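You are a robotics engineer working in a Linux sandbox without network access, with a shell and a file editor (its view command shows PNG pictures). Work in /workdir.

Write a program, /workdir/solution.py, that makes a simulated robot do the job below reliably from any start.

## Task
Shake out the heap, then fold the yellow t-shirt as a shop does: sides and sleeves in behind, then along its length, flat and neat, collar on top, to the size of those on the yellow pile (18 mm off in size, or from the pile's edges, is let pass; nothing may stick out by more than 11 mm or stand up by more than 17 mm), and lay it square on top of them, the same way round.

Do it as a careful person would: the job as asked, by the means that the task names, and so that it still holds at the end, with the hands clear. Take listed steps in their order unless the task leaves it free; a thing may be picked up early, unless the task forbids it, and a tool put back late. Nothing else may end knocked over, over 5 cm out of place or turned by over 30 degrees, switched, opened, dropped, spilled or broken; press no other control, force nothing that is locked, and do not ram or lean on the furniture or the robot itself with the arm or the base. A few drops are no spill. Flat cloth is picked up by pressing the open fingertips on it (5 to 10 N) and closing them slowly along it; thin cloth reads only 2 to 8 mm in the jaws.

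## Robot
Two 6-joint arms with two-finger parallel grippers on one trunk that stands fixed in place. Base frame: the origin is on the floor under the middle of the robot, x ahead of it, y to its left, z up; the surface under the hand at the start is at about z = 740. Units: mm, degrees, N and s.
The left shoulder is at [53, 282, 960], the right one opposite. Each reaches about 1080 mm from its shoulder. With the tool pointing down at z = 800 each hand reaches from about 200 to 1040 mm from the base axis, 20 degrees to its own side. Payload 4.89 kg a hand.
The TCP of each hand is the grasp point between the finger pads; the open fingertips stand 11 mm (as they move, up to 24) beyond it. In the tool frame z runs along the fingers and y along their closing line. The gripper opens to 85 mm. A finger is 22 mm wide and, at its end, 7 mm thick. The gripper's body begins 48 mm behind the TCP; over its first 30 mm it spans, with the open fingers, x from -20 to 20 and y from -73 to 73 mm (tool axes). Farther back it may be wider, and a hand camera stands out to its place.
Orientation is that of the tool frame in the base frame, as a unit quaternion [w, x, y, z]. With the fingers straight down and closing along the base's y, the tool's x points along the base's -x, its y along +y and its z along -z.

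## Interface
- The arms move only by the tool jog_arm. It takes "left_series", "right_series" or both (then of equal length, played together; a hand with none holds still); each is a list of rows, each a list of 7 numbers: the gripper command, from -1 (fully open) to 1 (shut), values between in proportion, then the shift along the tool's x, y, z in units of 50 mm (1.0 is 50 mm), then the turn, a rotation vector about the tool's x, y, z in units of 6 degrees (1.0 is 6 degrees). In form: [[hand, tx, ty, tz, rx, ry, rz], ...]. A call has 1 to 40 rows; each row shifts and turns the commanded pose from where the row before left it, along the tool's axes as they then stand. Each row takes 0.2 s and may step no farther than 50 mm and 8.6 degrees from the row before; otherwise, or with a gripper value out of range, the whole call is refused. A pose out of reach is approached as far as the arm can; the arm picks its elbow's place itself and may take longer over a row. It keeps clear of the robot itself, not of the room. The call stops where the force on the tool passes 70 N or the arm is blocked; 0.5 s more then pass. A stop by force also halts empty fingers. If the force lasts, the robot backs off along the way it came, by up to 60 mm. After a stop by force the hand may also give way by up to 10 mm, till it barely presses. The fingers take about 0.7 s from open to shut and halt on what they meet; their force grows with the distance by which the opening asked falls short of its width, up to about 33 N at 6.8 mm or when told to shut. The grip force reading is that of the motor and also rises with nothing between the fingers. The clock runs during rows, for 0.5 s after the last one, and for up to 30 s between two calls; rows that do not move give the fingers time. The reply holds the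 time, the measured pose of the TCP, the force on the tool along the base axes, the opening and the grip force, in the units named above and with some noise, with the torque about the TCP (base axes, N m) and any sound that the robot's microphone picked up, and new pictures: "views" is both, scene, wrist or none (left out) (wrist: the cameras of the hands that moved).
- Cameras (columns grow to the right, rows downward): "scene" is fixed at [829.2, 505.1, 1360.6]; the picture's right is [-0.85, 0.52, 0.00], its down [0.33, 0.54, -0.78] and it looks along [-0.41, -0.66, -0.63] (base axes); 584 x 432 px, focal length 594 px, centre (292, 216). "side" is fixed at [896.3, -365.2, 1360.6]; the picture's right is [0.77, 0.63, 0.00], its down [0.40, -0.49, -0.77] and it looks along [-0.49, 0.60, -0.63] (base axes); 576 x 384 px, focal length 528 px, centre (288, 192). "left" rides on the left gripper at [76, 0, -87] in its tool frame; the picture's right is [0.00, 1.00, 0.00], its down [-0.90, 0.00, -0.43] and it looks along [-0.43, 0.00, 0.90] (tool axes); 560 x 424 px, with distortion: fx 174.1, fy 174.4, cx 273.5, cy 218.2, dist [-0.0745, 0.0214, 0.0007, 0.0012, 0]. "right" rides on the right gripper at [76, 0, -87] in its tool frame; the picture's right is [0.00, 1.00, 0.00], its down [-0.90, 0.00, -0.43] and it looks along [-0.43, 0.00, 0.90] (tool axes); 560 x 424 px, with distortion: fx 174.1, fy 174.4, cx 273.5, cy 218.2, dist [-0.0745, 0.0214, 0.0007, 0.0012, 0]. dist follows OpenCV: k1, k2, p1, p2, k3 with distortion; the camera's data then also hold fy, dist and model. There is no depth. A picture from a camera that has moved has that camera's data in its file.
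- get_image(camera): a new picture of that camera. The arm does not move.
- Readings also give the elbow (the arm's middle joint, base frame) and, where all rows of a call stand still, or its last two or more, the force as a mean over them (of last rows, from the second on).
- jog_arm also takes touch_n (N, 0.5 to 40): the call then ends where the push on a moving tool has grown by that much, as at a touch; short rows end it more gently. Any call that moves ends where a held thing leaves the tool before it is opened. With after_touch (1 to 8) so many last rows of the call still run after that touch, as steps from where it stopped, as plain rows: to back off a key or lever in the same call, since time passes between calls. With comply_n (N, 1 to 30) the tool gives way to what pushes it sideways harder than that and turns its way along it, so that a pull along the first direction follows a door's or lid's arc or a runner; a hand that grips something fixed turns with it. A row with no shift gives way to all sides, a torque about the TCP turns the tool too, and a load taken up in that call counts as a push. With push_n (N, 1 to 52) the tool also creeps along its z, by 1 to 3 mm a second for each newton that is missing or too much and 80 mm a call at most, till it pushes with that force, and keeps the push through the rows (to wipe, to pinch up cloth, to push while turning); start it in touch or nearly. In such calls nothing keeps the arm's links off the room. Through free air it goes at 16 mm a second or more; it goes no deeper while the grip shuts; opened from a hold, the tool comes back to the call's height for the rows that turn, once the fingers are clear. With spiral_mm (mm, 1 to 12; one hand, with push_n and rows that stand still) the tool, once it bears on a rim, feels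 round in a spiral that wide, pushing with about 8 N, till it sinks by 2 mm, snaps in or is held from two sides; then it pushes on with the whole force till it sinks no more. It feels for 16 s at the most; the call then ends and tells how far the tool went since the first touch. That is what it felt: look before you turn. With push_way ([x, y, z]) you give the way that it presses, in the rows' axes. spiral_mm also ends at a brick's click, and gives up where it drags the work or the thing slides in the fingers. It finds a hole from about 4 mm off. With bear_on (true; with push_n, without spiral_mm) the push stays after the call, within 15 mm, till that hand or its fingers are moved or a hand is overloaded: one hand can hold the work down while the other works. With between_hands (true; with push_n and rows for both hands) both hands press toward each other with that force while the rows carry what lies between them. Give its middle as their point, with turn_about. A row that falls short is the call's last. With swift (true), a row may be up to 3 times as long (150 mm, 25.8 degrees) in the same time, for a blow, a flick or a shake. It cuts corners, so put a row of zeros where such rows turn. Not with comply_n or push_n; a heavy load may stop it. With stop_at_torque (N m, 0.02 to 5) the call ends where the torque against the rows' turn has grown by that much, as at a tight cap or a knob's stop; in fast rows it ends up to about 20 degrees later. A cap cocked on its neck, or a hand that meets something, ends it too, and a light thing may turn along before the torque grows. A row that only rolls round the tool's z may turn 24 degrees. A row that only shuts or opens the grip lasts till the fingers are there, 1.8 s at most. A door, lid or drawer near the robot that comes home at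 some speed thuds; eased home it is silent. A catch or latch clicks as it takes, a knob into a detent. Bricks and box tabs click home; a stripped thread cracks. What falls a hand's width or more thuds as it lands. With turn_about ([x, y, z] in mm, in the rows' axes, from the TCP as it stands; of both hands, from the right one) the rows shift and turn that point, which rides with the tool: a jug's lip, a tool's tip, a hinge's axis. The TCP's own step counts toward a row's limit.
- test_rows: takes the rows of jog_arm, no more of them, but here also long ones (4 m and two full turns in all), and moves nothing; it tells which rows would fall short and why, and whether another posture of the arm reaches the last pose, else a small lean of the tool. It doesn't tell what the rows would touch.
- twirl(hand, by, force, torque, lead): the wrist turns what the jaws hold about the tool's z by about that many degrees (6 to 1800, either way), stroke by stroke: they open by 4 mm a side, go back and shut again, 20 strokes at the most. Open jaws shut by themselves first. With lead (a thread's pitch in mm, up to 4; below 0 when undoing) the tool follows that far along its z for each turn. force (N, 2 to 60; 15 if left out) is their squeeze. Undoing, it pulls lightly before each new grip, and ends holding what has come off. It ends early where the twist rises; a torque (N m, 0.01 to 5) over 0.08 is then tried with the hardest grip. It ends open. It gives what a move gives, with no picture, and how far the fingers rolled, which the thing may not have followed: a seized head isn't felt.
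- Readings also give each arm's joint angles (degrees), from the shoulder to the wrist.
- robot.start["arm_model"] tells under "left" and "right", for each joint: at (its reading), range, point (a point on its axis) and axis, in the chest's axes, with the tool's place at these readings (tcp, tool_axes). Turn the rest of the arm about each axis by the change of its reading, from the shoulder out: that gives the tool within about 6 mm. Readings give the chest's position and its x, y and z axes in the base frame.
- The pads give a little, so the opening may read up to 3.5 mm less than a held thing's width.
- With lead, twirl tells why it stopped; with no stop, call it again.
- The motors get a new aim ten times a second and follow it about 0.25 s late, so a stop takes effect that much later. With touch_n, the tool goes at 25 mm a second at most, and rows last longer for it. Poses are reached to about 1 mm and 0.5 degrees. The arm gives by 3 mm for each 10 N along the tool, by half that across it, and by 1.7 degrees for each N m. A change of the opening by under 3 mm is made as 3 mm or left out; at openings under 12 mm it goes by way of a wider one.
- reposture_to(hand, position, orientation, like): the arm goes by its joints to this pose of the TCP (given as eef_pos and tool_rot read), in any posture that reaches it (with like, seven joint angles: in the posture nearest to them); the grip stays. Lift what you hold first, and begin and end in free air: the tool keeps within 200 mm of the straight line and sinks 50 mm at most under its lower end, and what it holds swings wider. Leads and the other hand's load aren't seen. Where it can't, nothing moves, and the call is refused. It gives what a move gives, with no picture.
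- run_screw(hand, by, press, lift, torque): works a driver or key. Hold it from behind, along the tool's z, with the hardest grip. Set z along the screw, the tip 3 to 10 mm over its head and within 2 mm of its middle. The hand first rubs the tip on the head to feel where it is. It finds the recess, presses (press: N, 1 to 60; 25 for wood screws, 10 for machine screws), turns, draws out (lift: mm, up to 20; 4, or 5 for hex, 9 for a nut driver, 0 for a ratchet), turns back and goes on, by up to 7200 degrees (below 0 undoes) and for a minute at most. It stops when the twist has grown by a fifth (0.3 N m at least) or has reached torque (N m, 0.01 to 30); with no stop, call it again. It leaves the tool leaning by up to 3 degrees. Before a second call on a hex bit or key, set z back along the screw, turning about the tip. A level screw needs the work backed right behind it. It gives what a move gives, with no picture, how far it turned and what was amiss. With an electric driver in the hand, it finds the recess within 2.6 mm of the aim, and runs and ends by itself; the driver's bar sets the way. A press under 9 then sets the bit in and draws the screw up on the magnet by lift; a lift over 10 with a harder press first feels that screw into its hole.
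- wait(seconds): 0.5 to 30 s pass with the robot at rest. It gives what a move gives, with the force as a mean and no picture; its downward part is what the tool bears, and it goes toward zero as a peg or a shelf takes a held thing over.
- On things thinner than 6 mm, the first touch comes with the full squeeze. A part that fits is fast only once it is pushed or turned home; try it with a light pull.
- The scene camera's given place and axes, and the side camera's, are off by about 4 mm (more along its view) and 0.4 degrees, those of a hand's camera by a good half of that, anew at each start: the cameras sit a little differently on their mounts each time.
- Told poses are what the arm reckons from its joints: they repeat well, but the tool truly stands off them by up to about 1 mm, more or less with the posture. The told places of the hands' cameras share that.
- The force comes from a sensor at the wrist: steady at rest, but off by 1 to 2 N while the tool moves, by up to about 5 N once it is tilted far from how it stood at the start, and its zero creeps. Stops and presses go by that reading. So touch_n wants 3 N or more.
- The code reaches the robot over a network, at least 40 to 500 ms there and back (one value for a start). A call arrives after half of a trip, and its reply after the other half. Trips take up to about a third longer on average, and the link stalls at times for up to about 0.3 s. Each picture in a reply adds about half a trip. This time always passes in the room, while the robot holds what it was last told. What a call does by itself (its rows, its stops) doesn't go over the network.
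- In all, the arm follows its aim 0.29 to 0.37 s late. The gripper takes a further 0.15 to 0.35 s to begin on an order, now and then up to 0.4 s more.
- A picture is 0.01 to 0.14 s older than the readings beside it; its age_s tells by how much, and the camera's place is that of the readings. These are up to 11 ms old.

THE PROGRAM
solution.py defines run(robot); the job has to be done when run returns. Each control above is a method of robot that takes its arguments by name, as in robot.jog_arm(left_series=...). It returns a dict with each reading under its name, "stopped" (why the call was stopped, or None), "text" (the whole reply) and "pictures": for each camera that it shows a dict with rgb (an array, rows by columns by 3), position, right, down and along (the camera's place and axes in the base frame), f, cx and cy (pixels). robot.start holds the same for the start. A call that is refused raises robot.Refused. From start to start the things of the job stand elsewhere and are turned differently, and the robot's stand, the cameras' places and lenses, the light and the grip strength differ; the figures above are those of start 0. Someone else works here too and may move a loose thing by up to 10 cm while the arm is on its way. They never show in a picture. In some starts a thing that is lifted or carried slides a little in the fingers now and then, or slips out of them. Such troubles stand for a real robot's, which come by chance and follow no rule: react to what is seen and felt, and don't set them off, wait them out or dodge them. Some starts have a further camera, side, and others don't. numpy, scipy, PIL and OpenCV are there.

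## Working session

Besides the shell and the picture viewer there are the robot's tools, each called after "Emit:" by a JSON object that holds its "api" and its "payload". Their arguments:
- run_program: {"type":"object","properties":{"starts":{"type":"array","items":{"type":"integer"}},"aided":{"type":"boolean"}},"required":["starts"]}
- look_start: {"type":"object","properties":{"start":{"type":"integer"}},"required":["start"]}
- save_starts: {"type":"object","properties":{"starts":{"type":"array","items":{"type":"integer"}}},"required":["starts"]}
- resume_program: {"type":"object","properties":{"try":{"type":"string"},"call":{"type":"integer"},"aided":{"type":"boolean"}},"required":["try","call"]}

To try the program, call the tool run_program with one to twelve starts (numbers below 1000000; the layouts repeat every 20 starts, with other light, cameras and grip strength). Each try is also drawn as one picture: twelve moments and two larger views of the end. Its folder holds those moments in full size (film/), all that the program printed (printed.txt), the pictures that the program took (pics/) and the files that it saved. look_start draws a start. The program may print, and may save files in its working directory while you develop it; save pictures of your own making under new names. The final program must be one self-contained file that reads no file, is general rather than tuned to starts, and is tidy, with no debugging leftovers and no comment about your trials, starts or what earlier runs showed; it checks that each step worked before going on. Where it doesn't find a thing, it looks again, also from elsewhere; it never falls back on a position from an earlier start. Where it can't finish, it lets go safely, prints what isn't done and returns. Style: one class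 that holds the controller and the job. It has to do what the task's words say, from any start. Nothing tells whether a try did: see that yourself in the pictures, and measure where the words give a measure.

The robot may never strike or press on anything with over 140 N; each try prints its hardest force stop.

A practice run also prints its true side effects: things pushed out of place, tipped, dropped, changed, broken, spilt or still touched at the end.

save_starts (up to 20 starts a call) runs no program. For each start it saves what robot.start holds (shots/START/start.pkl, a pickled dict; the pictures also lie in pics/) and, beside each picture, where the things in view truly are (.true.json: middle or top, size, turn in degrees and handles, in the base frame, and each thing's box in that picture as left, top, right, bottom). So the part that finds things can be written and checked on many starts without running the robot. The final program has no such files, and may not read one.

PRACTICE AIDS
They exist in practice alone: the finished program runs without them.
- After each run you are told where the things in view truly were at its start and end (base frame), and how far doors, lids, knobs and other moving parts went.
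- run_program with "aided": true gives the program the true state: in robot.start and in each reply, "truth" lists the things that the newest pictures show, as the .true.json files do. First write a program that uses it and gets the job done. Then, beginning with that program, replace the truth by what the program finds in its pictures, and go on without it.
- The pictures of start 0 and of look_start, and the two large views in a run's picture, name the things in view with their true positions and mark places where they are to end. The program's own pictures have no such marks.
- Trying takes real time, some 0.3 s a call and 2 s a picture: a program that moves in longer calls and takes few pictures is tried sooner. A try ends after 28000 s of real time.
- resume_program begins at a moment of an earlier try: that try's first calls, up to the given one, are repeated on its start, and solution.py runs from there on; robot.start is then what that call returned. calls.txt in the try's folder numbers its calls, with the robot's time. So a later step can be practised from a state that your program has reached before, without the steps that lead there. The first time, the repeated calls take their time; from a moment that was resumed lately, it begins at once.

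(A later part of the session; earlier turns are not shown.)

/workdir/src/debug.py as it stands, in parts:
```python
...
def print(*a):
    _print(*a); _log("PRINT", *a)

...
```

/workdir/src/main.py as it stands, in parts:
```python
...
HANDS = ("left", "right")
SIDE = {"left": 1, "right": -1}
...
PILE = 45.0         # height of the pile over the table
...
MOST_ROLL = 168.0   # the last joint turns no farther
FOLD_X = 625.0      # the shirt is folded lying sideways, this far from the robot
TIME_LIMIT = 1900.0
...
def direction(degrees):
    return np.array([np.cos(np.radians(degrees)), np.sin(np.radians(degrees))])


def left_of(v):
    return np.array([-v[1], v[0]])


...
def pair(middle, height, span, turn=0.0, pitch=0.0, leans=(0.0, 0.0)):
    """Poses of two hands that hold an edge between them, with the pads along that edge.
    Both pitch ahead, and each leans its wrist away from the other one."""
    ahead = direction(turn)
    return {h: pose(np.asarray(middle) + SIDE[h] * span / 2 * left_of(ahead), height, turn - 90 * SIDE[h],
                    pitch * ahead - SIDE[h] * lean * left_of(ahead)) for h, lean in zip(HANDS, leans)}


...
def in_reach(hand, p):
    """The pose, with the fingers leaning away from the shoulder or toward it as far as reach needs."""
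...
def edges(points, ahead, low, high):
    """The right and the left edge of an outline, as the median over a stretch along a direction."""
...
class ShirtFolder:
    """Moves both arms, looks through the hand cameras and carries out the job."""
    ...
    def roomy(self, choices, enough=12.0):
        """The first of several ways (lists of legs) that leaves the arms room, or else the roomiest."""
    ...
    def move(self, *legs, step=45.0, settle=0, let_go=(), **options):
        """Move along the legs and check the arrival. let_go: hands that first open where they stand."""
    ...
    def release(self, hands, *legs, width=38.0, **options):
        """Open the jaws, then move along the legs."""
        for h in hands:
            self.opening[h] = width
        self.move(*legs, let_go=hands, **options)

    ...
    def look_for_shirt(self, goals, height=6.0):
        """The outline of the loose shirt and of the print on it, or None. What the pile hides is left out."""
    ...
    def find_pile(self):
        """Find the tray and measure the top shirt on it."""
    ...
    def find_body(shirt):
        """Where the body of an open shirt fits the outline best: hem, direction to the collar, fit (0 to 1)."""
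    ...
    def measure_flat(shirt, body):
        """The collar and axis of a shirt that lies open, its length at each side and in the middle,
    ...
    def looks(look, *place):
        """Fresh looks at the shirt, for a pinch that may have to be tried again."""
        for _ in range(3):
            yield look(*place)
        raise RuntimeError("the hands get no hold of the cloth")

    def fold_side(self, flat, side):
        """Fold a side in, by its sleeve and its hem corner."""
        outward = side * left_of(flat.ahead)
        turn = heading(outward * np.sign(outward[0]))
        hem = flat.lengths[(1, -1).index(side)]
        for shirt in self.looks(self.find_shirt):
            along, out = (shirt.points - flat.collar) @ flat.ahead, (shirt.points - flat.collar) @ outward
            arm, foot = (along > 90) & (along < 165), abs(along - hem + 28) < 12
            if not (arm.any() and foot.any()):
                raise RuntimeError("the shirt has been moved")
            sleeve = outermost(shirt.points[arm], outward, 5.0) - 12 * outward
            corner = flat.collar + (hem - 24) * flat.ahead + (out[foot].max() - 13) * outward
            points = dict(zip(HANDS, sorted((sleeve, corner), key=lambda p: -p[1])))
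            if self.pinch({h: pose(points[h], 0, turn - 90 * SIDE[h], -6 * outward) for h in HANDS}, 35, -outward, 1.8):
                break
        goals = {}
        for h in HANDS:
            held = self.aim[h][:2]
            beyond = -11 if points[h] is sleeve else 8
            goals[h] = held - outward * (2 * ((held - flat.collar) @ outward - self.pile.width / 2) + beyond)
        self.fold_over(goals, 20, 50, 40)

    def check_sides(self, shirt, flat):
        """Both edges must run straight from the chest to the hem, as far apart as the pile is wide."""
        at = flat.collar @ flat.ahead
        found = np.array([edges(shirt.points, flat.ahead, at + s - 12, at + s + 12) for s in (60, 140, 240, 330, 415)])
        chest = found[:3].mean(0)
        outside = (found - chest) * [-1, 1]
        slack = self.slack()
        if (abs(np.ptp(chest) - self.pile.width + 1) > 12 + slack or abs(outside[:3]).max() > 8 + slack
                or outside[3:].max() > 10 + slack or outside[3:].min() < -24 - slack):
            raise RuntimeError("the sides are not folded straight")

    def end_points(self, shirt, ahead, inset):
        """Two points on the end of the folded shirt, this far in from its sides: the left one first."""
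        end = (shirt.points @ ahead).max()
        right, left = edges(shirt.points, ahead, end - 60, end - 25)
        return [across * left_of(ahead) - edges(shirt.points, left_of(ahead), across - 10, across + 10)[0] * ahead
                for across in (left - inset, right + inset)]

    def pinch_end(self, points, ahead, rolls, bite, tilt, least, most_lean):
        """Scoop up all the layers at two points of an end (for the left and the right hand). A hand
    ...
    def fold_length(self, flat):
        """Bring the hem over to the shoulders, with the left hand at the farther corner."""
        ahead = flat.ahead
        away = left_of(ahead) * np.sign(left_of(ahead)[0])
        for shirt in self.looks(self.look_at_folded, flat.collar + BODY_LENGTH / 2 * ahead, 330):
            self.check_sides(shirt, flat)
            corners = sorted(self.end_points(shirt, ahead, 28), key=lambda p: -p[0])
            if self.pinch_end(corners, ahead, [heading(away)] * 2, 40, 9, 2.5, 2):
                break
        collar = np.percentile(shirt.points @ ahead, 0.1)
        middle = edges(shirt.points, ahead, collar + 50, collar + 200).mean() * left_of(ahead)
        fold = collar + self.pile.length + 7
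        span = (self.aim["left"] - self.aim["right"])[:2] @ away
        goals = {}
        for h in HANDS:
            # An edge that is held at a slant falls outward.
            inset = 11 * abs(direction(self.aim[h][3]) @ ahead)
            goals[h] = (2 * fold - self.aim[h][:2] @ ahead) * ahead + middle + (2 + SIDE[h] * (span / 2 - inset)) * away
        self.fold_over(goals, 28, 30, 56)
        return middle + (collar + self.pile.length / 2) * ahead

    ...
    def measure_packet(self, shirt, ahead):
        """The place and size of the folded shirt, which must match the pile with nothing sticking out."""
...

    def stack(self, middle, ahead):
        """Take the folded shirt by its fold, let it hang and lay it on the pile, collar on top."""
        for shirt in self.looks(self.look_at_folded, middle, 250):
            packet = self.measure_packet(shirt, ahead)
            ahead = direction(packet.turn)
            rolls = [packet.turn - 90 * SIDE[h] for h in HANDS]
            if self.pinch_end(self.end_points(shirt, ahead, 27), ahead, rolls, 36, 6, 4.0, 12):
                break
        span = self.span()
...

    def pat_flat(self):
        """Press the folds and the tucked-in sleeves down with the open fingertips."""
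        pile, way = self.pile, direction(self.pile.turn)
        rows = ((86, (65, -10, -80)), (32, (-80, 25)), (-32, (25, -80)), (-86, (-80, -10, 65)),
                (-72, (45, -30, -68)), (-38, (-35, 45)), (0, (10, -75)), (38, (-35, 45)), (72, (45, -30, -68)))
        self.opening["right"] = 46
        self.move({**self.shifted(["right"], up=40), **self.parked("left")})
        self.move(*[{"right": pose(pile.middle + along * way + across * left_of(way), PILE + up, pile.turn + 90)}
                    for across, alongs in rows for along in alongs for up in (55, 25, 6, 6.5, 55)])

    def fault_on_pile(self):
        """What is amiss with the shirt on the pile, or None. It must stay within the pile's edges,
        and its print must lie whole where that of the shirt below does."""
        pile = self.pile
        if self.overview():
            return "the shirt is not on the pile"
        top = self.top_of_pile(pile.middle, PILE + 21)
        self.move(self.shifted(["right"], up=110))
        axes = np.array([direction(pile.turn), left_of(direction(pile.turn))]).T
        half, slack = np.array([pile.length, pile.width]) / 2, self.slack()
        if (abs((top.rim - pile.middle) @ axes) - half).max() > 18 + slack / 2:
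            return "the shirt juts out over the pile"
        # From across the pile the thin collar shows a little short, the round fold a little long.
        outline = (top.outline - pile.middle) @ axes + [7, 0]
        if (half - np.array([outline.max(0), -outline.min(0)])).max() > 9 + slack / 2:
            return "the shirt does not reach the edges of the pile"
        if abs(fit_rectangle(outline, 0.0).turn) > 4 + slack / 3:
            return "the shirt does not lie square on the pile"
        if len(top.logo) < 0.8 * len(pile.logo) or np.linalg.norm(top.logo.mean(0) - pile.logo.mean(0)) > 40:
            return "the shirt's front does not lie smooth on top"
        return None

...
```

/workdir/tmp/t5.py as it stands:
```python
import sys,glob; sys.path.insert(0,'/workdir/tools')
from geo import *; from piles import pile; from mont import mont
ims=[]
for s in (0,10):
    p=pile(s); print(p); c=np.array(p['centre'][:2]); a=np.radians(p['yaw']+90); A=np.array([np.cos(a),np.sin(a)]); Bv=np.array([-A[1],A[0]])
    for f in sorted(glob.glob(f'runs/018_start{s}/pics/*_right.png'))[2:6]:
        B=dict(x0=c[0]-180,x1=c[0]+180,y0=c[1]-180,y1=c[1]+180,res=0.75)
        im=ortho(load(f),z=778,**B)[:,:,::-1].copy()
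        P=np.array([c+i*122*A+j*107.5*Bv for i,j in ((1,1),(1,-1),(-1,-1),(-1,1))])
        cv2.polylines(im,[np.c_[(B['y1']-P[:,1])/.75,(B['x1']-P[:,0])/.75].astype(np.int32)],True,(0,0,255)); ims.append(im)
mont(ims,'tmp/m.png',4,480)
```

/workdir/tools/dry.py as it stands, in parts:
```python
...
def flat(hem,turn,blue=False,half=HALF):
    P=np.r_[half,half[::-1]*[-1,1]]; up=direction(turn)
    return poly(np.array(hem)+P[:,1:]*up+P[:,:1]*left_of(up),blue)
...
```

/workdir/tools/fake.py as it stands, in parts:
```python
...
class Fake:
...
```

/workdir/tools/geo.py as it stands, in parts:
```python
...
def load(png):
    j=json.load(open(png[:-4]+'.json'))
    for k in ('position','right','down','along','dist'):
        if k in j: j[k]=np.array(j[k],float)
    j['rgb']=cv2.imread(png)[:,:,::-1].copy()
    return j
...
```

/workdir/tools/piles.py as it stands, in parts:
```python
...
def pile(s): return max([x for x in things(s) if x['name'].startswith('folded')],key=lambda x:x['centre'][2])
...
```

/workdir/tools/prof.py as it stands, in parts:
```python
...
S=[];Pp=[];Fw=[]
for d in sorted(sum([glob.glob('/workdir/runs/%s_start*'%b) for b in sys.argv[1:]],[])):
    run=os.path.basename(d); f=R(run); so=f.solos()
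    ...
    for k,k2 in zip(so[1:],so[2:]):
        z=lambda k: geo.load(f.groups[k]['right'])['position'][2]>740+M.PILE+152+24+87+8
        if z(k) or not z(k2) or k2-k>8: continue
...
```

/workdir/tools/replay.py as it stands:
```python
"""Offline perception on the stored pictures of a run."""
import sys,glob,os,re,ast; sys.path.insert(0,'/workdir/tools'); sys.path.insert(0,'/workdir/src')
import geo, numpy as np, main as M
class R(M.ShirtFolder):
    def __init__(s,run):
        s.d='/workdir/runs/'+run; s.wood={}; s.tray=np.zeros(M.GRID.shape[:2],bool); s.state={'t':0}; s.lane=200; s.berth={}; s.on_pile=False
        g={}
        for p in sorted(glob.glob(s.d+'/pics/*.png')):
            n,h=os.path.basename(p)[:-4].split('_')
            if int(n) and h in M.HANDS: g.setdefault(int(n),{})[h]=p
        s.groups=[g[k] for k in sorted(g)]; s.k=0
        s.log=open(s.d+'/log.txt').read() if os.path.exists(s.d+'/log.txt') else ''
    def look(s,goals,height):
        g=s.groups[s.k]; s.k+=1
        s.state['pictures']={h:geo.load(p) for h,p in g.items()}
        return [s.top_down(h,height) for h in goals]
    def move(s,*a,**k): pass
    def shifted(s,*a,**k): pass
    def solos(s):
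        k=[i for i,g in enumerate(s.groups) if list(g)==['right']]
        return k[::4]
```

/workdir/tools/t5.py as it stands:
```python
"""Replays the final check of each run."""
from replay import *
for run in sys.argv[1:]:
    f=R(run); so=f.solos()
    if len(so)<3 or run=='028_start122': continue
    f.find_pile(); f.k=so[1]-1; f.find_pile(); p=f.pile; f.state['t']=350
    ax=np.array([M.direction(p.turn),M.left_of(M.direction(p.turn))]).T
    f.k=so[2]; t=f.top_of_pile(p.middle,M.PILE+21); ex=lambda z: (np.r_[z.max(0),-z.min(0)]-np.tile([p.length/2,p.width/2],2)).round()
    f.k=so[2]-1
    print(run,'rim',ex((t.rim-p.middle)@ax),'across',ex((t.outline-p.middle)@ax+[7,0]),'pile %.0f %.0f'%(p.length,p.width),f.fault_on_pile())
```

```bash
cd /workdir && cat > tools/sides.py <<'EOF'
"""Errors of the two side folds against their aim, after the first and after the second fold."""
from replay import *
S=[]
for d in sorted(sum([glob.glob('/workdir/runs/%s_start*'%b) for b in sys.argv[1:]],[])):
    run=os.path.basename(d); f=R(run); so=f.solos()
    try: f.find_pile()
    except Exception as e: continue
    for k,k2 in zip(so[1:],so[2:]):
        z=lambda k: geo.load(f.groups[k]['right'])['position'][2]>740+M.PILE+152+24+87+8
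        if z(k) or not z(k2) or k2-k>8: continue
        try:
            H={h:0 for h in M.HANDS}; f.k=k-5
            s0=f.look_for_shirt(H); body=f.find_body(s0); flat=f.measure_flat(s0,body)
            if body.fit<0.88: print(run,'skip'); continue
            f.k=k-3; s1=f.look_for_shirt(H); s2=f.look_for_shirt(H,12.0); W=f.pile.width
            a=flat.ahead; c=flat.collar@a; m=flat.collar@M.left_of(a)
            e=lambda s,lo,hi:(M.edges(s.points,a,c+lo,c+hi)-m)*[-1,1]-W/2
            one=[e(s1,lo,hi)[1] for lo,hi in ((60,200),(380,440))]; two=[e(s2,lo,hi) for lo,hi in ((60,200),(380,440))]
            row=[np.sign(a[1]),one[0],two[0][1],two[0][0],one[1],two[1][1],two[1][0],W]; S.append(row)
            print(run.ljust(13),np.round(row))
        except Exception as e: print(run,repr(e))
S=np.array(S); np.set_printoptions(precision=2,suppress=True,linewidth=150)
for s in (1,-1): print(s,S[S[:,0]==s].mean(0),S[S[:,0]==s].std(0))
for s in (1,-1): S[S[:,0]==s]-=S[S[:,0]==s].mean(0)
print(np.corrcoef(S[:,1:].T))
EOF
cd tools && python sides.py 027 028 029
```

```text
027_start100  [  1.  -2.   0.   6.  -3.  -5.  -8. 208.]
027_start101  [  1.   1.   6.   1.  -0.  -1.  -2. 207.]
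027_start102  [  1.  -5.  -3.   3.  -7.  -9.  -5. 207.]
027_start105  [ -1.   8.  10.  -9.   4.   2.  -2. 213.]
027_start106  [ -1.  -3.  -6.  -5.  -5.  -5.   3. 213.]
027_start107  [  1.   1.   6. -12.   6.   3.  -3. 210.]
027_start111  [  1.  -6.  -1.  -2.  -6.  -6.  -0. 209.]
027_start113  [  1.  -4.  -1.  -5.  -2.   0. -14. 210.]
027_start114  [  1.   3.   8.   1.   0.   2.  -5. 209.]
027_start117  [  1.  -3.   0.   1.  -2.  -3.  -4. 211.]
028_start123  [ -1.  -1.  -2.  -6.  -4.  -5.  -6. 210.]
028_start124  [  1.  -5.  -1.   5.   1.  -1.  -1. 210.]
028_start128  [  1.  -3.  -1.   1.  -6.  -5.  -5. 209.]
028_start130  [ -1.   3.   1.  -6.  -5.  -7.   2. 211.]
028_start131  [ -1.  -2.  -1.   2.  -4.  -6.   4. 214.]
028_start131  [  1.  -4.   2.  -7.   1.   0. -10. 214.]
028_start134  [  1.  -8.  -4.  -8.  -6.  -8.  -8. 209.]
028_start135  [  1.  -6.  -2.  -4.   3.   1. -12. 212.]
028_start136  [  1.  -0.   6.  -3.   6.   8.  -8. 208.]
028_start138  [  1.  -4.  -0.  -4.  -4.  -4.  -7. 208.]
028_start139  [ -1.   1.  -2.  -3.  -1.  -4.  -6. 210.]
029_start140  [ -1.  -4.  -4.   0.   6.   3.   1. 208.]
029_start141  [ -1.  -2.  -3.  -4.  -3.  -6.  -3. 209.]
029_start142  [  1.  -4.  -7.  -6.  -6. -11.  -7. 210.]
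029_start143  [  1.   4.   7.  -8.   2.   4.  -9. 208.]
029_start143  [  1.  -0.   5.  -2.  -1.  -1.  -9. 208.]
029_start144  [  1.  -8.  -5.  -2. -10. -13.  -3. 211.]
029_start145  [  1.   3.  10.  -6.  -2.  -1.  -7. 213.]
029_start146  [  1.  -1.  -0.  -0.  -4.  -4.  -4. 212.]
029_start147  [  1.  -2.   2.  -1.   5.   0.  -1. 210.]
029_start148  [  1.  -7.  -2.  -3.  -9.  -9.  -1. 212.]
029_start149  [  1.   5.  11.  -9.   5.   3.  -0. 207.]
029_start149  [  1.   2.   5.  -6.   5.   2.  -1. 207.]
029_start150  [ -1.   1.   2.  -0.  -1.  -1.  -5. 212.]
029_start151  [  1.   6.   7.  -6.   2.   4. -10. 209.]
029_start151  [  1.   3.  12. -17.  -2.  -2.  -8. 209.]
1 [  1.    -1.74   2.22  -3.47  -1.35  -1.99  -5.74 209.48] [0.   4.04 4.99 4.99 4.48 4.88 3.78 1.83]
-1 [ -1.     0.03  -0.6   -3.46  -1.58  -3.43  -1.39 210.96] [0.   3.52 4.44 3.48 3.78 3.42 3.77 1.85]
[[ 1.    0.91 -0.38  0.54  0.62 -0.05 -0.23]
 [ 0.91  1.   -0.44  0.57  0.67 -0.03 -0.16]
 [-0.38 -0.44  1.   -0.21 -0.2   0.23 -0.02]
 [ 0.54  0.57 -0.21  1.    0.93 -0.05 -0.21]
 [ 0.62  0.67 -0.2   0.93  1.   -0.16 -0.18]
 [-0.05 -0.03  0.23 -0.05 -0.16  1.   -0.02]
 [-0.23 -0.16 -0.02 -0.21 -0.18 -0.02  1.  ]]
```

View /workdir/runs/029_start146/film.png

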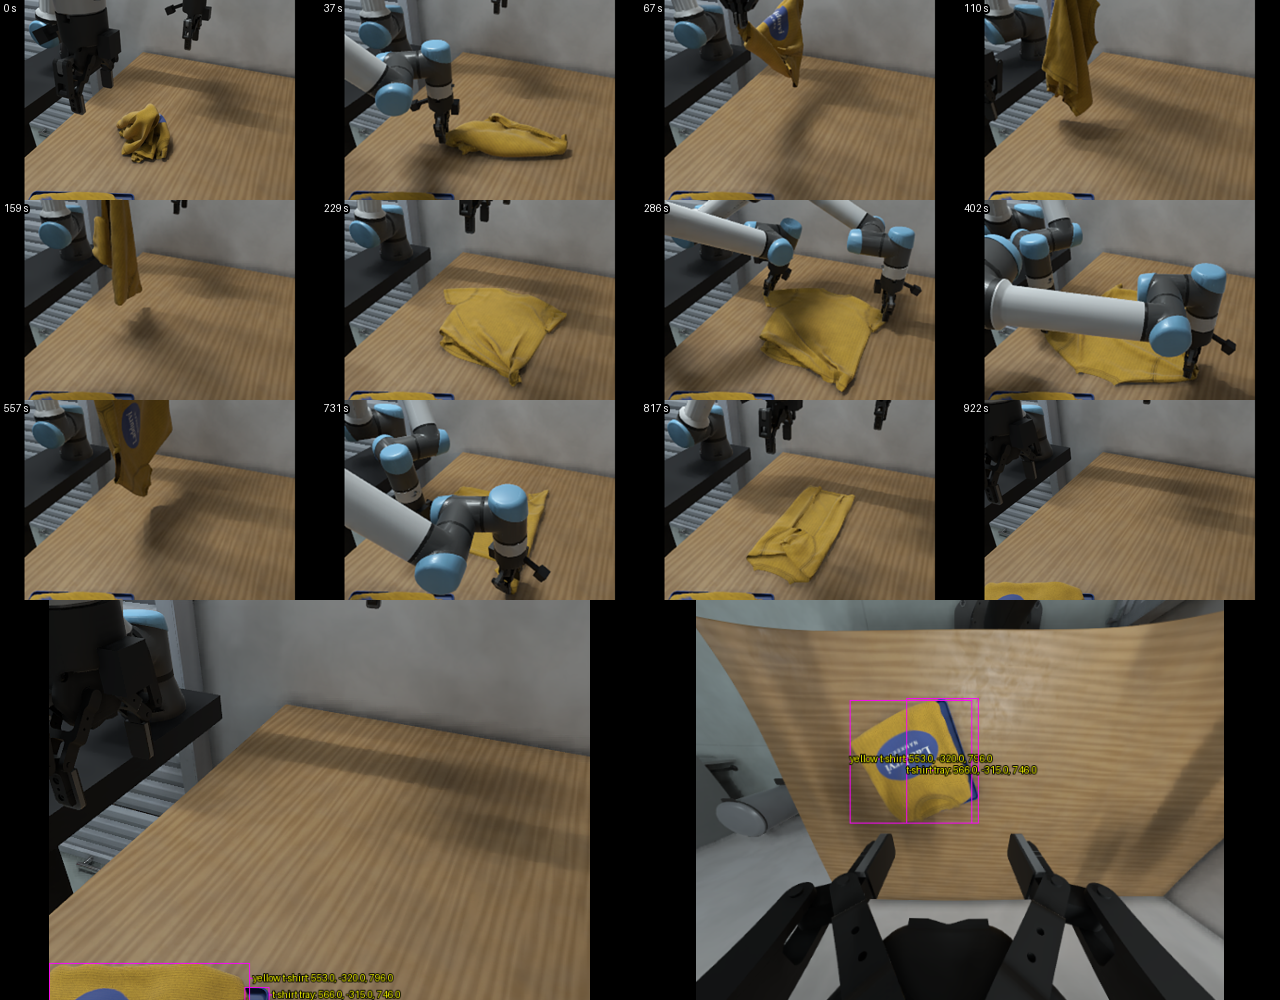

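```bash
cd /workdir && cat > tools/stance.py <<'EOF'
import sys,pickle,numpy as np
sys.path.insert(0,'/workdir/tools')
from fake import *
from main import *
f=ShirtFolder(Fake(10)); R=[]
for run,mid,pt,rm,rt,L,W in sorted(pickle.load(open('tmp/lays.pkl','rb')),key=lambda r:int(r[0].split('start')[1])%20):
    b=int(run[:3]); span=156
    turn=pt-{27:0,28:0.02*(mid[1]+300),29:0.02*(mid[0]-550)}[b]; way=direction(turn); off={27:18,28:21,29:24}[b]
    fold=mid+(off-119)*way
    steps = ((240, 255, 0.6), (227, 210, 0.6), (175, 158, 0.6), (58, 53, 0.8), (0, 15, 1), (-25, 45, 1), (-28, 105, 0.5))
    stances = ((22, (15, 10), 28), (15, (25, 10), 28), (15, (25, 10), 14), (10, (30, 5), 12), (0, (30, 0), 0))
    f.aim=pair((600,60),310,span,0,0,(12,12))
    ch=[[pair(fold + max(along, -back) * way, PILE + up, span + 20 * (along < 0), turn, share * pitch, leans) for along, up, share in steps] for pitch, leans, back in stances]
    legs=f.roomy(ch,25); k=[i for i,x in enumerate(ch) if x is legs][0]
    A=np.array([way,left_of(way)]).T
    T=lambda j:[(in_reach(h,legs[j][h])[4:]@A).round() for h in HANDS]
    res=[rm[0]-(off-24),rm[1]-3*(b==28),rt-(turn-pt)]
    print(run,mid.round(),'t%4.0f'%((pt+180)%360-180),'st',k,'touch',*T(1),'end',*T(4),'out',*T(5),'res',np.round(res,1))
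    R.append(res+[mid[0]-540,mid[1]+300,(pt+180)%360-180,k,22-(T(4)[0][0]+T(4)[1][0])/2,T(4)[0][0]-T(4)[1][0],T(1)[0][0]-T(1)[1][0],T(1)[0][1]+T(1)[1][1],b-28])
R=np.array(R)
names='x y turn stance lackpitch dpitch dtouch leantouch batch'.split()
for j,name in enumerate(('along','lateral','turn')):
    print(name,'mean %.1f sd %.2f'%(R[:,j].mean(),R[:,j].std()))
    for c,n in enumerate(names):
        X=np.c_[np.ones(len(R)),R[:,3+c]]; b=np.linalg.lstsq(X,R[:,j],rcond=None)[0]; print('   ',n,b.round(3),'rms %.2f'%(R[:,j]-X@b).std())
EOF
python tools/stance.py
```

```text
027_start100 [ 450. -318.] t -12 st 0 touch [ 13. -15.] [13. 10.] end [ 22. -15.] [1. 2.] out [ 22. -15.] [-4. -0.] res [ 1.8 -3.5 -2.6]
029_start140 [ 450. -318.] t -12 st 0 touch [ 13. -15.] [13. 10.] end [ 22. -15.] [1. 3.] out [ 22. -15.] [-3.  2.] res [-3.7 -1.5  2.4]
027_start101 [ 465. -292.] t -23 st 0 touch [ 13. -15.] [13. 10.] end [ 22. -15.] [ 8. -3.] out [ 22. -15.] [ 6. -5.] res [-0.4 -4.5 -2.1]
029_start141 [ 466. -294.] t -23 st 0 touch [ 13. -15.] [13. 10.] end [ 22. -15.] [ 7. -2.] out [ 22. -15.] [ 6. -4.] res [-0.2 -5.7 -2.6]
027_start102 [ 608. -213.] t -19 st 0 touch [ 13. -15.] [13. 10.] end [ 22. -15.] [22. 10.] out [ 22. -15.] [22. 10.] res [1.6 0.2 2.5]
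029_start142 [ 606. -211.] t -20 st 0 touch [ 13. -15.] [13. 10.] end [ 22. -15.] [22. 10.] out [ 22. -15.] [22. 10.] res [-0.7 -6.1 -2.2]
028_start123 [ 594. -296.] t -21 st 0 touch [ 17. -17.] [13. 10.] end [ 22. -15.] [22. 10.] out [ 22. -15.] [22. 10.] res [1.2 2.4 1.4]
029_start143 [ 589. -296.] t -20 st 0 touch [ 17. -17.] [13. 10.] end [ 22. -15.] [22. 10.] out [ 22. -15.] [22. 10.] res [-2.3 -6.  -0.3]
029_start143 [ 585. -295.] t -19 st 0 touch [ 16. -16.] [13. 10.] end [ 22. -15.] [22. 10.] out [ 22. -15.] [22. 10.] res [-1.8 -6.2 -0.7]
028_start124 [ 566. -412.] t   6 st 0 touch [ 14. -17.] [13. 10.] end [ 22. -15.] [22. 10.] out [ 22. -15.] [22. 10.] res [-0.1  1.2 -0.1]
029_start144 [ 563. -409.] t   6 st 0 touch [ 15. -17.] [13. 10.] end [ 22. -15.] [22. 10.] out [ 22. -15.] [22. 10.] res [-1.1  0.3  0.1]
027_start105 [ 537. -289.] t   9 st 0 touch [ 13. -15.] [13. 10.] end [ 22. -15.] [22. 10.] out [ 22. -15.] [22. 10.] res [ 4.2 -5.5 -1.7]
029_start145 [ 535. -286.] t   9 st 0 touch [ 13. -15.] [13. 10.] end [ 22. -15.] [22. 10.] out [ 22. -15.] [22. 10.] res [-2.1 -5.1 -3.1]
027_start106 [ 561. -318.] t  21 st 0 touch [ 13. -15.] [13. 10.] end [ 22. -15.] [22. 10.] out [ 22. -15.] [22. 10.] res [ 2.9 -1.4 -2.9]
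029_start146 [ 563. -321.] t  22 st 0 touch [ 13. -15.] [13. 10.] end [ 22. -15.] [22. 10.] out [ 22. -15.] [22. 10.] res [-2.  -0.6 -0.7]
027_start107 [ 485. -302.] t -16 st 0 touch [ 13. -15.] [13. 10.] end [ 22. -15.] [7. 2.] out [ 22. -15.] [4. 0.] res [ 0.7  0.6 -0.5]
029_start147 [ 487. -303.] t -16 st 0 touch [ 13. -15.] [13. 10.] end [ 22. -15.] [8. 3.] out [ 22. -15.] [5. 2.] res [-0.5  2.8  0.2]
028_start128 [ 560. -365.] t  26 st 1 touch [  9. -25.] [ 9. 10.] end [ 15. -25.] [15. 10.] out [ 15. -25.] [15. 10.] res [ 1.5 -3.4 -1.7]
029_start148 [ 566. -363.] t  25 st 1 touch [  9. -25.] [ 9. 10.] end [ 15. -25.] [15. 10.] out [ 15. -25.] [15. 10.] res [ 1.  -4.7 -3.7]
029_start149 [ 510. -320.] t -11 st 0 touch [ 13. -15.] [13. 10.] end [ 22. -15.] [11.  7.] out [ 22. -15.] [9. 6.] res [-4.2 -4.4 -2.4]
029_start149 [ 511. -319.] t -11 st 0 touch [ 13. -15.] [13. 10.] end [ 22. -15.] [12.  7.] out [ 22. -15.] [10.  6.] res [-9.1 -4.1 -1.3]
028_start130 [ 587. -333.] t  21 st 0 touch [ 13. -15.] [13. 10.] end [ 22. -15.] [22. 10.] out [ 22. -15.] [22. 10.] res [ 0.5  1.6 -1.8]
029_start150 [ 591. -330.] t  21 st 0 touch [ 13. -15.] [13. 10.] end [ 22. -15.] [22. 10.] out [ 22. -15.] [22. 10.] res [ 1.4 -2.3  1.1]
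027_start111 [ 437. -336.] t  16 st 4 touch [ -0. -30.] [0. 0.] end [ -0. -30.] [0. 0.] out [ -0. -30.] [0. 0.] res [-1.  -8.1 -6.8]
028_start131 [ 433. -334.] t  15 st 4 touch [ -0. -30.] [0. 0.] end [ -0. -30.] [0. 0.] out [ -0. -30.] [0. 0.] res [-5.4 -3.1 -5.6]
028_start131 [ 431. -334.] t  15 st 4 touch [ -0. -30.] [0. 0.] end [ -0. -30.] [0. 0.] out [ -0. -30.] [0. 0.] res [-10.2  -3.2  -2.3]
029_start151 [ 434. -335.] t  16 st 4 touch [ -0. -30.] [0. 0.] end [ -0. -30.] [0. 0.] out [ -0. -30.] [0. 0.] res [-10.2  -6.   -1.8]
029_start151 [ 430. -336.] t  17 st 4 touch [ -0. -30.] [0. 0.] end [ -0. -30.] [0. 0.] out [ -0. -30.] [0. 0.] res [-8.9 -6.4 -2.6]
027_start113 [ 557. -197.] t  -8 st 0 touch [ 13. -15.] [13. 10.] end [ 22. -15.] [22. 10.] out [ 22. -15.] [22. 10.] res [-0.4 -0.2 -0.9]
027_start114 [ 561. -223.] t -19 st 0 touch [ 13. -15.] [13. 10.] end [ 22. -15.] [22. 10.] out [ 22. -15.] [22. 10.] res [-5.4 -3.2  1.9]
028_start134 [ 554. -207.] t -22 st 0 touch [ 13. -15.] [13. 10.] end [ 22. -15.] [22. 10.] out [ 22. -15.] [22. 10.] res [-0.  -6.7  0.8]
028_start135 [ 454. -292.] t   1 st 0 touch [ 13. -15.] [13. 10.] end [ 22. -15.] [5. 7.] out [ 22. -15.] [1. 7.] res [-7.2 -7.9 -2.9]
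028_start136 [ 596. -386.] t -12 st 0 touch [ 23. -23.] [13. 10.] end [ 22. -15.] [22. 10.] out [ 22. -15.] [22. 10.] res [-5.1 -0.5  1.3]
027_start117 [ 466. -266.] t   7 st 0 touch [ 13. -15.] [13. 10.] end [ 22. -15.] [9. 9.] out [ 22. -15.] [6. 9.] res [-1.3 -0.8 -0.8]
028_start138 [ 517. -236.] t  10 st 0 touch [ 13. -15.] [13. 10.] end [ 22. -15.] [19. 10.] out [ 22. -15.] [18. 10.] res [3.7 1.6 1.6]
028_start139 [ 618. -325.] t -11 st 0 touch [ 18. -18.] [13. 10.] end [ 22. -15.] [22. 10.] out [ 22. -15.] [22. 10.] res [-0.8 -1.7  0.6]
along mean -1.8 sd 3.73
    x [-1.361  0.028] rms 3.31
    y [-1.688  0.013] rms 3.66
    turn [-1.774 -0.008] rms 3.73
    stance [-0.863 -1.479] rms 3.12
    lackpitch [-0.182 -0.284] rms 3.07
    dpitch [-1.674 -0.022] rms 3.72
    dtouch [-1.679 -0.109] rms 3.72
    leantouch [0.487 0.235] rms 3.13
    batch [-1.548 -1.578] rms 3.50
lateral mean -2.8 sd 3.01
    x [-2.62   0.015] rms 2.86
    y [-2.875 -0.006] rms 3.00
    turn [-2.839e+00  1.000e-03] rms 3.01
    stance [-2.368 -0.773] rms 2.82
    lackpitch [-2.016 -0.148] rms 2.80
    dpitch [-2.84 -0.  ] rms 3.01
    dtouch [-3.047  0.256] rms 2.97
    leantouch [-1.75   0.114] rms 2.85
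    batch [-2.753 -0.631] rms 2.97
turn mean -1.1 sd 2.07
    x [-0.892  0.017] rms 1.80
    y [-1.074  0.01 ] rms 2.01
    turn [-1.178 -0.053] rms 1.88
    stance [-0.623 -0.832] rms 1.72
    lackpitch [-0.24 -0.16] rms 1.69
    dpitch [-1.128e+00 -1.000e-03] rms 2.07
    dtouch [-1.407  0.343] rms 1.95
    leantouch [0.067 0.125] rms 1.77
    batch [-1.141  0.072] rms 2.07
```

```bash
cd /workdir && python - <<'EOF'
p='src/main.py'; s=open(p).read()
def rep(a,b):
    global s
    assert s.count(a)==1,a
    s=s.replace(a,b)
rep('''        """Fold a side in, by its sleeve and its hem corner."""''',
    '''        """Fold a side in, by its sleeve and its hem corner. The hem is made narrower than the chest,
        for it spreads again when the folded shirt is lifted."""''')
rep("beyond = -11 if points[h] is sleeve else 8","beyond = -11 if points[h] is sleeve else 24")
rep("or outside[3:].max() > 10 + slack or outside[3:].min() < -24 - slack):","or outside[3:].max() > 7 + slack or outside[3:].min() < -27 - slack):")
rep("self.end_points(shirt, ahead, 28)","self.end_points(shirt, ahead, 26)")
old=s[s.index("    def stack(self, middle, ahead):"):s.index("    def pat_flat(self):")]
new='''    def descent(self, grip, askew, upright=0.0):
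        """The legs that lay the hanging shirt on the pile, collar first, and draw the fingers out behind it.
        grip is the place between the hands, along and across from the shirt's middle. Fingers that must
        stand more upright than is best let the shirt land short and to the right."""
        turn = self.pile.turn + 0.3 + 0.15 * upright
        way = direction(turn)
        fold = self.pile.middle + (grip[0] + 0.28 * upright) * way + (grip[1] + 2 + 0.15 * upright) * left_of(way)
        steps = ((240, 255, 0.6), (227, 210, 0.6), (175, 158, 0.6), (58, 53, 0.8), (0, 15, 1),
                 (-25, 45, 1), (-28, 105, 0.5))
        stances = ((BEST_PITCH, (15, 10), 28), (15, (25, 10), 28), (15, (25, 10), 14), (10, (30, 5), 12),
                   (0, (30, 0), 0))
        return self.roomy(([pair(fold + max(along, -back) * way, PILE + up, self.span() + 20 * (along < 0),
                                 turn - 0.7 * askew, share * pitch, leans) for along, up, share in steps]
                           for pitch, leans, back in stances), 25)

    def stack(self, middle, ahead):
        """Take the folded shirt by its fold, let it hang and lay it on the pile, collar on top."""
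        for shirt in self.looks(self.look_at_folded, middle, 250):
            packet = self.measure_packet(shirt, ahead)
            ahead = direction(packet.turn)
            rolls = [packet.turn - 90 * SIDE[h] for h in HANDS]
            if self.pinch_end(self.end_points(shirt, ahead, 27), ahead, rolls, 36, 6, 4.0, 12):
                break
        span = self.span()
        held = (self.aim["left"] + self.aim["right"])[:2] / 2
        grip = (24 - packet.length / 2, (held - packet.middle) @ left_of(ahead))
        askew = np.degrees((self.aim["right"] - self.aim["left"])[:2] @ ahead / span)
        hanging = held - 100 * ahead
        lift = ((held - 10 * ahead, 55, 1), (held - 90 * ahead, 185, 1), (hanging, 290, 1),
                ((hanging + [600, 60]) / 2, 310, 0.5), ((600, 60), 310, 0))
        self.move(*self.roomy(([pair(place, up, span, share * packet.turn, 0, (12 + share * lean,) * 2)
                                for place, up, share in lift] for lean in (0, 6, 13, 20)), 22), step=35)
        lowest = self.descent(grip, askew)[4]
        pitch = np.mean([in_reach(h, lowest[h])[4:] @ direction(self.pile.turn) for h in HANDS])
        legs = self.descent(grip, askew, max(BEST_PITCH - pitch, 0))
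        self.on_pile = True
        self.move(legs[0], step=40, settle=2)
        self.move(*legs[1:5], step=25)
        self.release(HANDS, *legs[5:], step=25)

'''
s=s.replace(old,new)
rep("FOLD_X = 625.0 ","BEST_PITCH = 22.0   # the fingers point this far ahead as they leave the shirt on the pile\nFOLD_X = 625.0 ")
rep('''        if (abs((top.rim - pile.middle) @ axes) - half).max() > 18 + slack / 2:
            return "the shirt juts out over the pile"
''','''        rim = (top.rim - pile.middle) @ axes
        if (abs(rim) - half).max() > 18 + slack / 2:
            return "the shirt juts out over the pile"
        if (np.ptp(rim, axis=0) - 2 * half).max() > 24 + slack / 2:
            return "the shirt has spread beyond the size of the pile"
''')
open(p,'w').write(s)
EOF
awk 'length>120' src/main.py; cat tools/dry.py
```

```text
import sys,time; sys.path.insert(0,'/workdir/tools')
from fake import *
import main as M
from main import *
HALF=np.array([(177,0),(177,280),(205,270),(260,350),(150,435),(60,482),(0,468)],float)
def poly(P,blue=False):
    m=np.zeros(GRID.shape[:2],np.uint8); cv2.fillPoly(m,[np.rint((np.array(P,float)-CORNER)[:,::-1]/CELL).astype(np.int32)],1); m=m>0
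    return SimpleNamespace(mask=m,points=GRID[m],blue=m&blue,openness=m.sum()*4/179000)
def flat(hem,turn,blue=False,half=HALF):
    P=np.r_[half,half[::-1]*[-1,1]]; up=direction(turn)
    return poly(np.array(hem)+P[:,1:]*up+P[:,:1]*left_of(up),blue)
def closest(poses):
    S={h:arm_shape(h,poses[h])[1] for h in HANDS}; sh=np.linspace(0,1,24)[:,None]; best=(1e9,)
    for i,(a,b,r) in enumerate(S['left']):
        for j,(c,d,s) in enumerate(S['right']):
            D=np.linalg.norm((a+sh*(b-a))[:,None]-(c+sh*(d-c)),axis=2).min()-r-s
            if D<best[0]: best=(round(D),i,j)
    return best
f=ShirtFolder(Fake(10))
_p=ShirtFolder.pinch
def pinch(self,spots,*a,**k):
    print('   pinch',{h:in_reach(h,p).round().tolist() for h,p in spots.items()}); return _p(self,spots,*a,**k)
ShirtFolder.pinch=pinch
om=ShirtFolder.move
def mv(self,*legs,**k):
    path,_=self.plan(legs); r=min(map(room_at,path))
    if r<20: print('  room %.0f'%r,closest(min(path,key=room_at)),[ {h:p.round().tolist() for h,p in l.items()} for l in legs][-1])
    om(self,*legs,**k)
ShirtFolder.move=mv
ShirtFolder.look=lambda self,goals,height=6: (self.move(goals),[])[1]
cur=[None]
ShirtFolder.look_for_shirt=lambda self,goals,height=6: (self.look(goals),cur[0])[1]
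def step(name,fn):
    t=f.robot.t; c=time.process_time(); print('==',name)
    try: r=fn()
    except RuntimeError as e: print('  ERR',e); r=None
    print('   %.0f s, cpu %.1f'%(f.robot.t-t,time.process_time()-c), r if isinstance(r,bool) else ''); f.holding=set(); return r
_fo=ShirtFolder.arch
def arch(self,goals,height,tilt,lean,stroke):
    self.last=(tilt,lean); return _fo(self,goals,height,tilt,lean,stroke)
ShirtFolder.arch=arch
def set_pile(s):
    from piles import pile
    p=pile(s); f.pile=SimpleNamespace(middle=np.array(p['centre'][:2]),turn=p['yaw']+90,length=238,width=210)
    u=direction(f.pile.turn); d=GRID-f.pile.middle; f.keep_off((abs(d@u)<133)&(abs(d@left_of(u))<121)); f.clear=f.berth[1]-238
if __name__=='__main__':
  for s in map(int,sys.argv[1:] or (16,11)):
    set_pile(s); clear,lane=f.clear,f.lane; print('################ layout',s,'clear',clear,'lane',lane)
    heap=poly([(511,206),(571,55),(718,72),(637,240)]); cur[0]=poly([(380,130),(880,100),(600,250)]); f.find_shirt()
    ends=step('far',lambda:f.take_by_far_corners(heap))
    for k in (1,-1):
        cur[0]=poly([(780,lane+260),(780,lane-260),(440,lane+k*90)]); f.find_shirt()
        step('trail corner %d'%k,lambda:f.take_by_trailing_corner(cur[0],[np.array([770,lane+250]),np.array([770,lane-250])]))
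    for hem,turn in (((625,clear+480),-90),((625,clear),90),((835,lane),180),((370,lane),0)):
        cur[0]=flat(hem,turn,False); f.find_shirt(); b=f.find_body(cur[0]); fl=f.measure_flat(cur[0],b); print(round(b.fit,2),b.hem.round(),heading(b.up),b.face_up,f.lies_ready(cur[0],b,fl),fl.sleeves)
        sd=f.find_sides(cur[0],b); step(f'open {turn}',lambda:f.take_by_side(cur[0],b,fl,sd,False)); f.find_shirt()
        step(f'far {turn}',lambda:f.take_by_side(cur[0],b,fl,[(None,None),sd[1]],False)); f.find_shirt()
        step(f'sleeves {turn}',lambda:bool(f.take_by_sleeves(cur[0],b,sd)))
    for hem,turn in (((600,clear+475),-82),((655,clear+475),-96),((625,clear+495),-90),((600,f.berth[-1]-238),82),((660,f.berth[-1]-238),98)):
        print('#### fold',hem,turn); up=direction(turn); hem=np.array(hem,float); L=left_of(up)
        cur[0]=flat(hem,turn); f.find_shirt(); fl=f.measure_flat(cur[0],f.find_body(cur[0]))
        for k in (1,-1): step('side',lambda:f.fold_side(fl,k)); print('   ',f.last)
        cur[0]=poly([hem+102*L,hem-102*L,hem+480*up-102*L,hem+480*up+102*L]); mid=step('length',lambda:f.fold_length(fl)); print('   ',f.last)
        cur[0]=poly([hem+244*up+102*L,hem+244*up-102*L,hem+480*up-102*L,hem+480*up+102*L])
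        step('stack',lambda:f.stack(hem+358*up,fl.ahead)); step('pat',f.pat_flat)
    cur[0]=None; step('off pile',f.take_off_pile)
```

```bash
cd /workdir && sed -e 's/poly(\[hem+102\*L,hem-102\*L,hem+480/poly([hem+85*L,hem-85*L,hem+480/' -e 's/hem+244\*up+102\*L,hem+244\*up-102\*L/hem+244*up+96*L,hem+244*up-96*L/' tools/dry.py > tools/dry2.py && for l in 11 13 2 16 0; do (python tools/dry2.py $l > tmp/dry_$l.txt 2>&1 &) ; done; sleep 100; for l in 11 13 2 16 0; do echo "-- $l"; sed -n '/#### fold/,$p' tmp/dry_$l.txt | grep -v "pinch\|cpu" | awk '/^####/{print; next} /^==/{name=$0; next} /room|ERR|!!|Error/{print name, $0}' | cut -c1-170; done
```

```text
-- 11
-- 13
-- 2
-- 16
-- 0
```

```bash
cd /workdir && nproc; sleep 60; wc -l tmp/dry_*.txt; pgrep -fa dry2 | head
```

```text
2
  149 tmp/dry_0.txt
  149 tmp/dry_11.txt
  151 tmp/dry_13.txt
  149 tmp/dry_16.txt
  151 tmp/dry_2.txt
  749 total
```

```bash
cd /workdir && for l in 11 13 2 16 0; do echo "-- $l"; sed -n '/#### fold/,$p' tmp/dry_$l.txt | grep -v "pinch\|cpu" | awk '/^####/{print; next} /^==/{name=$0; next} /room|ERR|!!|Error/{print name, $0}' | cut -c1-170; done; grep -A3 "== stack" tmp/dry_11.txt | head -12
```

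```text
-- 11
#### fold (600, 374.5) -82
#### fold (655, 374.5) -96
#### fold (625, 394.5) -90
#### fold (600, -90.5) 82
== length   room 17 (37, 4, 5) {'left': [734.0, 393.0, 128.0, -8.0, -30.0, 4.0], 'right': [611.0, 412.0, 128.0, -8.0, 30.0, -4.0]}
== stack   room 13 (33, 4, 5) {'left': [820.0, 394.0, 250.0, 0.0, 0.0, 0.0], 'right': [620.0, 134.0, 250.0, 0.0, 0.0, 0.0]}
== stack   room 1 (20, 0, 5) {'left': [600.0, 131.0, 310.0, -90.0, 0.0, -12.0], 'right': [600.0, -11.0, 310.0, 90.0, 0.0, 12.0]}
#### fold (660, -90.5) 98
-- 13
#### fold (600, np.float64(433.75)) -82
#### fold (655, np.float64(433.75)) -96
#### fold (625, np.float64(453.75)) -90
== length   room 18 (38, 8, 7) {'left': [688.0, 21.0, 28.0, 0.0, -25.0, -2.0], 'right': [576.0, 9.0, 28.0, -45.0, 40.0, 2.0]}
#### fold (600, np.float64(-2.5)) 82
== length   room -3 (16, 0, 5) {'left': [724.0, 418.0, 28.0, -8.0, -16.0, -3.0], 'right': [602.0, 437.0, 28.0, -8.0, 14.0, -7.0]}
== stack   room 5 (25, 0, 5) {'left': [600.0, 130.0, 310.0, -90.0, 0.0, -12.0], 'right': [600.0, -10.0, 310.0, 90.0, 0.0, 12.0]}
#### fold (660, np.float64(-2.5)) 98
== length   room 7 (48, 3, 5) {'left': [654.0, 501.0, 128.0, 7.0, -30.0, -4.0], 'right': [531.0, 482.0, 128.0, 7.0, 30.0, 4.0]}
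== stack   room 11 (45, 3, 1) {'left': [780.0, 482.0, 250.0, 0.0, 0.0, 0.0], 'right': [580.0, 222.0, 250.0, 0.0, 0.0, 0.0]}
-- 2
#### fold (600, np.float64(447.25)) -82
#### fold (655, np.float64(447.25)) -96
#### fold (625, np.float64(467.25)) -90
#### fold (600, np.float64(3.5)) 82
== length   room -1 (18, 0, 5) {'left': [724.0, 424.0, 28.0, -8.0, -16.0, -3.0], 'right': [602.0, 443.0, 28.0, -8.0, 14.0, -7.0]}
== stack   room 4 (24, 4, 2) {'left': [600.0, 130.0, 310.0, -90.0, 0.0, -12.0], 'right': [600.0, -10.0, 310.0, 90.0, 0.0, 12.0]}
#### fold (660, np.float64(3.5)) 98
== length   room 2 (47, 3, 5) {'left': [654.0, 507.0, 128.0, 7.0, -30.0, -4.0], 'right': [531.0, 488.0, 128.0, 7.0, 30.0, 4.0]}
== stack   room 6 (46, 3, 2) {'left': [780.0, 488.0, 250.0, 0.0, 0.0, 0.0], 'right': [580.0, 228.0, 250.0, 0.0, 0.0, 0.0]}
== off pile   room 11 (428, 4, 4) {'right': [450.0, 130.0, 590.0, 90.0, 0.0, 0.0]}
-- 16
#### fold (600, 374.5) -82
#### fold (655, 374.5) -96
#### fold (625, 394.5) -90
#### fold (600, -90.5) 82
== length   room 17 (37, 4, 5) {'left': [734.0, 393.0, 128.0, -8.0, -30.0, 4.0], 'right': [611.0, 412.0, 128.0, -8.0, 30.0, -4.0]}
== stack   room 13 (33, 4, 5) {'left': [820.0, 394.0, 250.0, 0.0, 0.0, 0.0], 'right': [620.0, 134.0, 250.0, 0.0, 0.0, 0.0]}
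== stack   room 1 (20, 0, 5) {'left': [600.0, 131.0, 310.0, -90.0, 0.0, -12.0], 'right': [600.0, -11.0, 310.0, 90.0, 0.0, 12.0]}
#### fold (660, -90.5) 98
-- 0
#### fold (600, 374.5) -82
#### fold (655, 374.5) -96
#### fold (625, 394.5) -90
#### fold (600, -90.5) 82
== length   room 17 (37, 4, 5) {'left': [734.0, 393.0, 128.0, -8.0, -30.0, 4.0], 'right': [611.0, 412.0, 128.0, -8.0, 30.0, -4.0]}
== stack   room 13 (33, 4, 5) {'left': [820.0, 394.0, 250.0, 0.0, 0.0, 0.0], 'right': [620.0, 134.0, 250.0, 0.0, 0.0, 0.0]}
== stack   room 1 (20, 0, 5) {'left': [600.0, 131.0, 310.0, -90.0, 0.0, -12.0], 'right': [600.0, -11.0, 310.0, 90.0, 0.0, 12.0]}
#### fold (660, -90.5) 98
== stack
   pinch {'left': [564.0, 109.0, 0.0, 8.0, 11.0, -5.0], 'right': [707.0, 129.0, 0.0, 188.0, -9.0, -7.0]}
   27 s, cpu 1.4 
== pat
--
== stack
   pinch {'left': [557.0, 125.0, 0.0, -6.0, 9.0, -7.0], 'right': [698.0, 111.0, 0.0, 174.0, -11.0, -5.0]}
   27 s, cpu 1.4 
== pat
--
== stack
   pinch {'left': [553.0, 136.0, 0.0, 1.0, 10.0, -6.0], 'right': [695.0, 136.0, 0.0, 181.0, -10.0, -6.0]}
```

```bash
cd /workdir && cp src/main.py dev/main_v11.py && cp src/main.py solution.py && python -c "import ast;ast.parse(open('solution.py').read())" && cd tools && python t5.py 029_start140 029_start142 029_start147 029_start150 029_start145
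```

```text
029_start140 rim [12. 18. 19. 17.] across [ 8. 10. 10. 15.] pile 236 208 the shirt has spread beyond the size of the pile
029_start142 rim [ 9.  0.  8. 13.] across [ 1. -3.  0. 11.] pile 239 210 None
029_start147 rim [ 9. 18. 10. 13.] across [ 4. 16.  2.  9.] pile 239 210 the shirt has spread beyond the size of the pile
029_start150 rim [11.  3.  6.  9.] across [-1.  3. -4.  8.] pile 238 211 None
029_start145 rim [ 4. -0.  9. 16.] across [-2.  1.  2. 12.] pile 240 214 None
```

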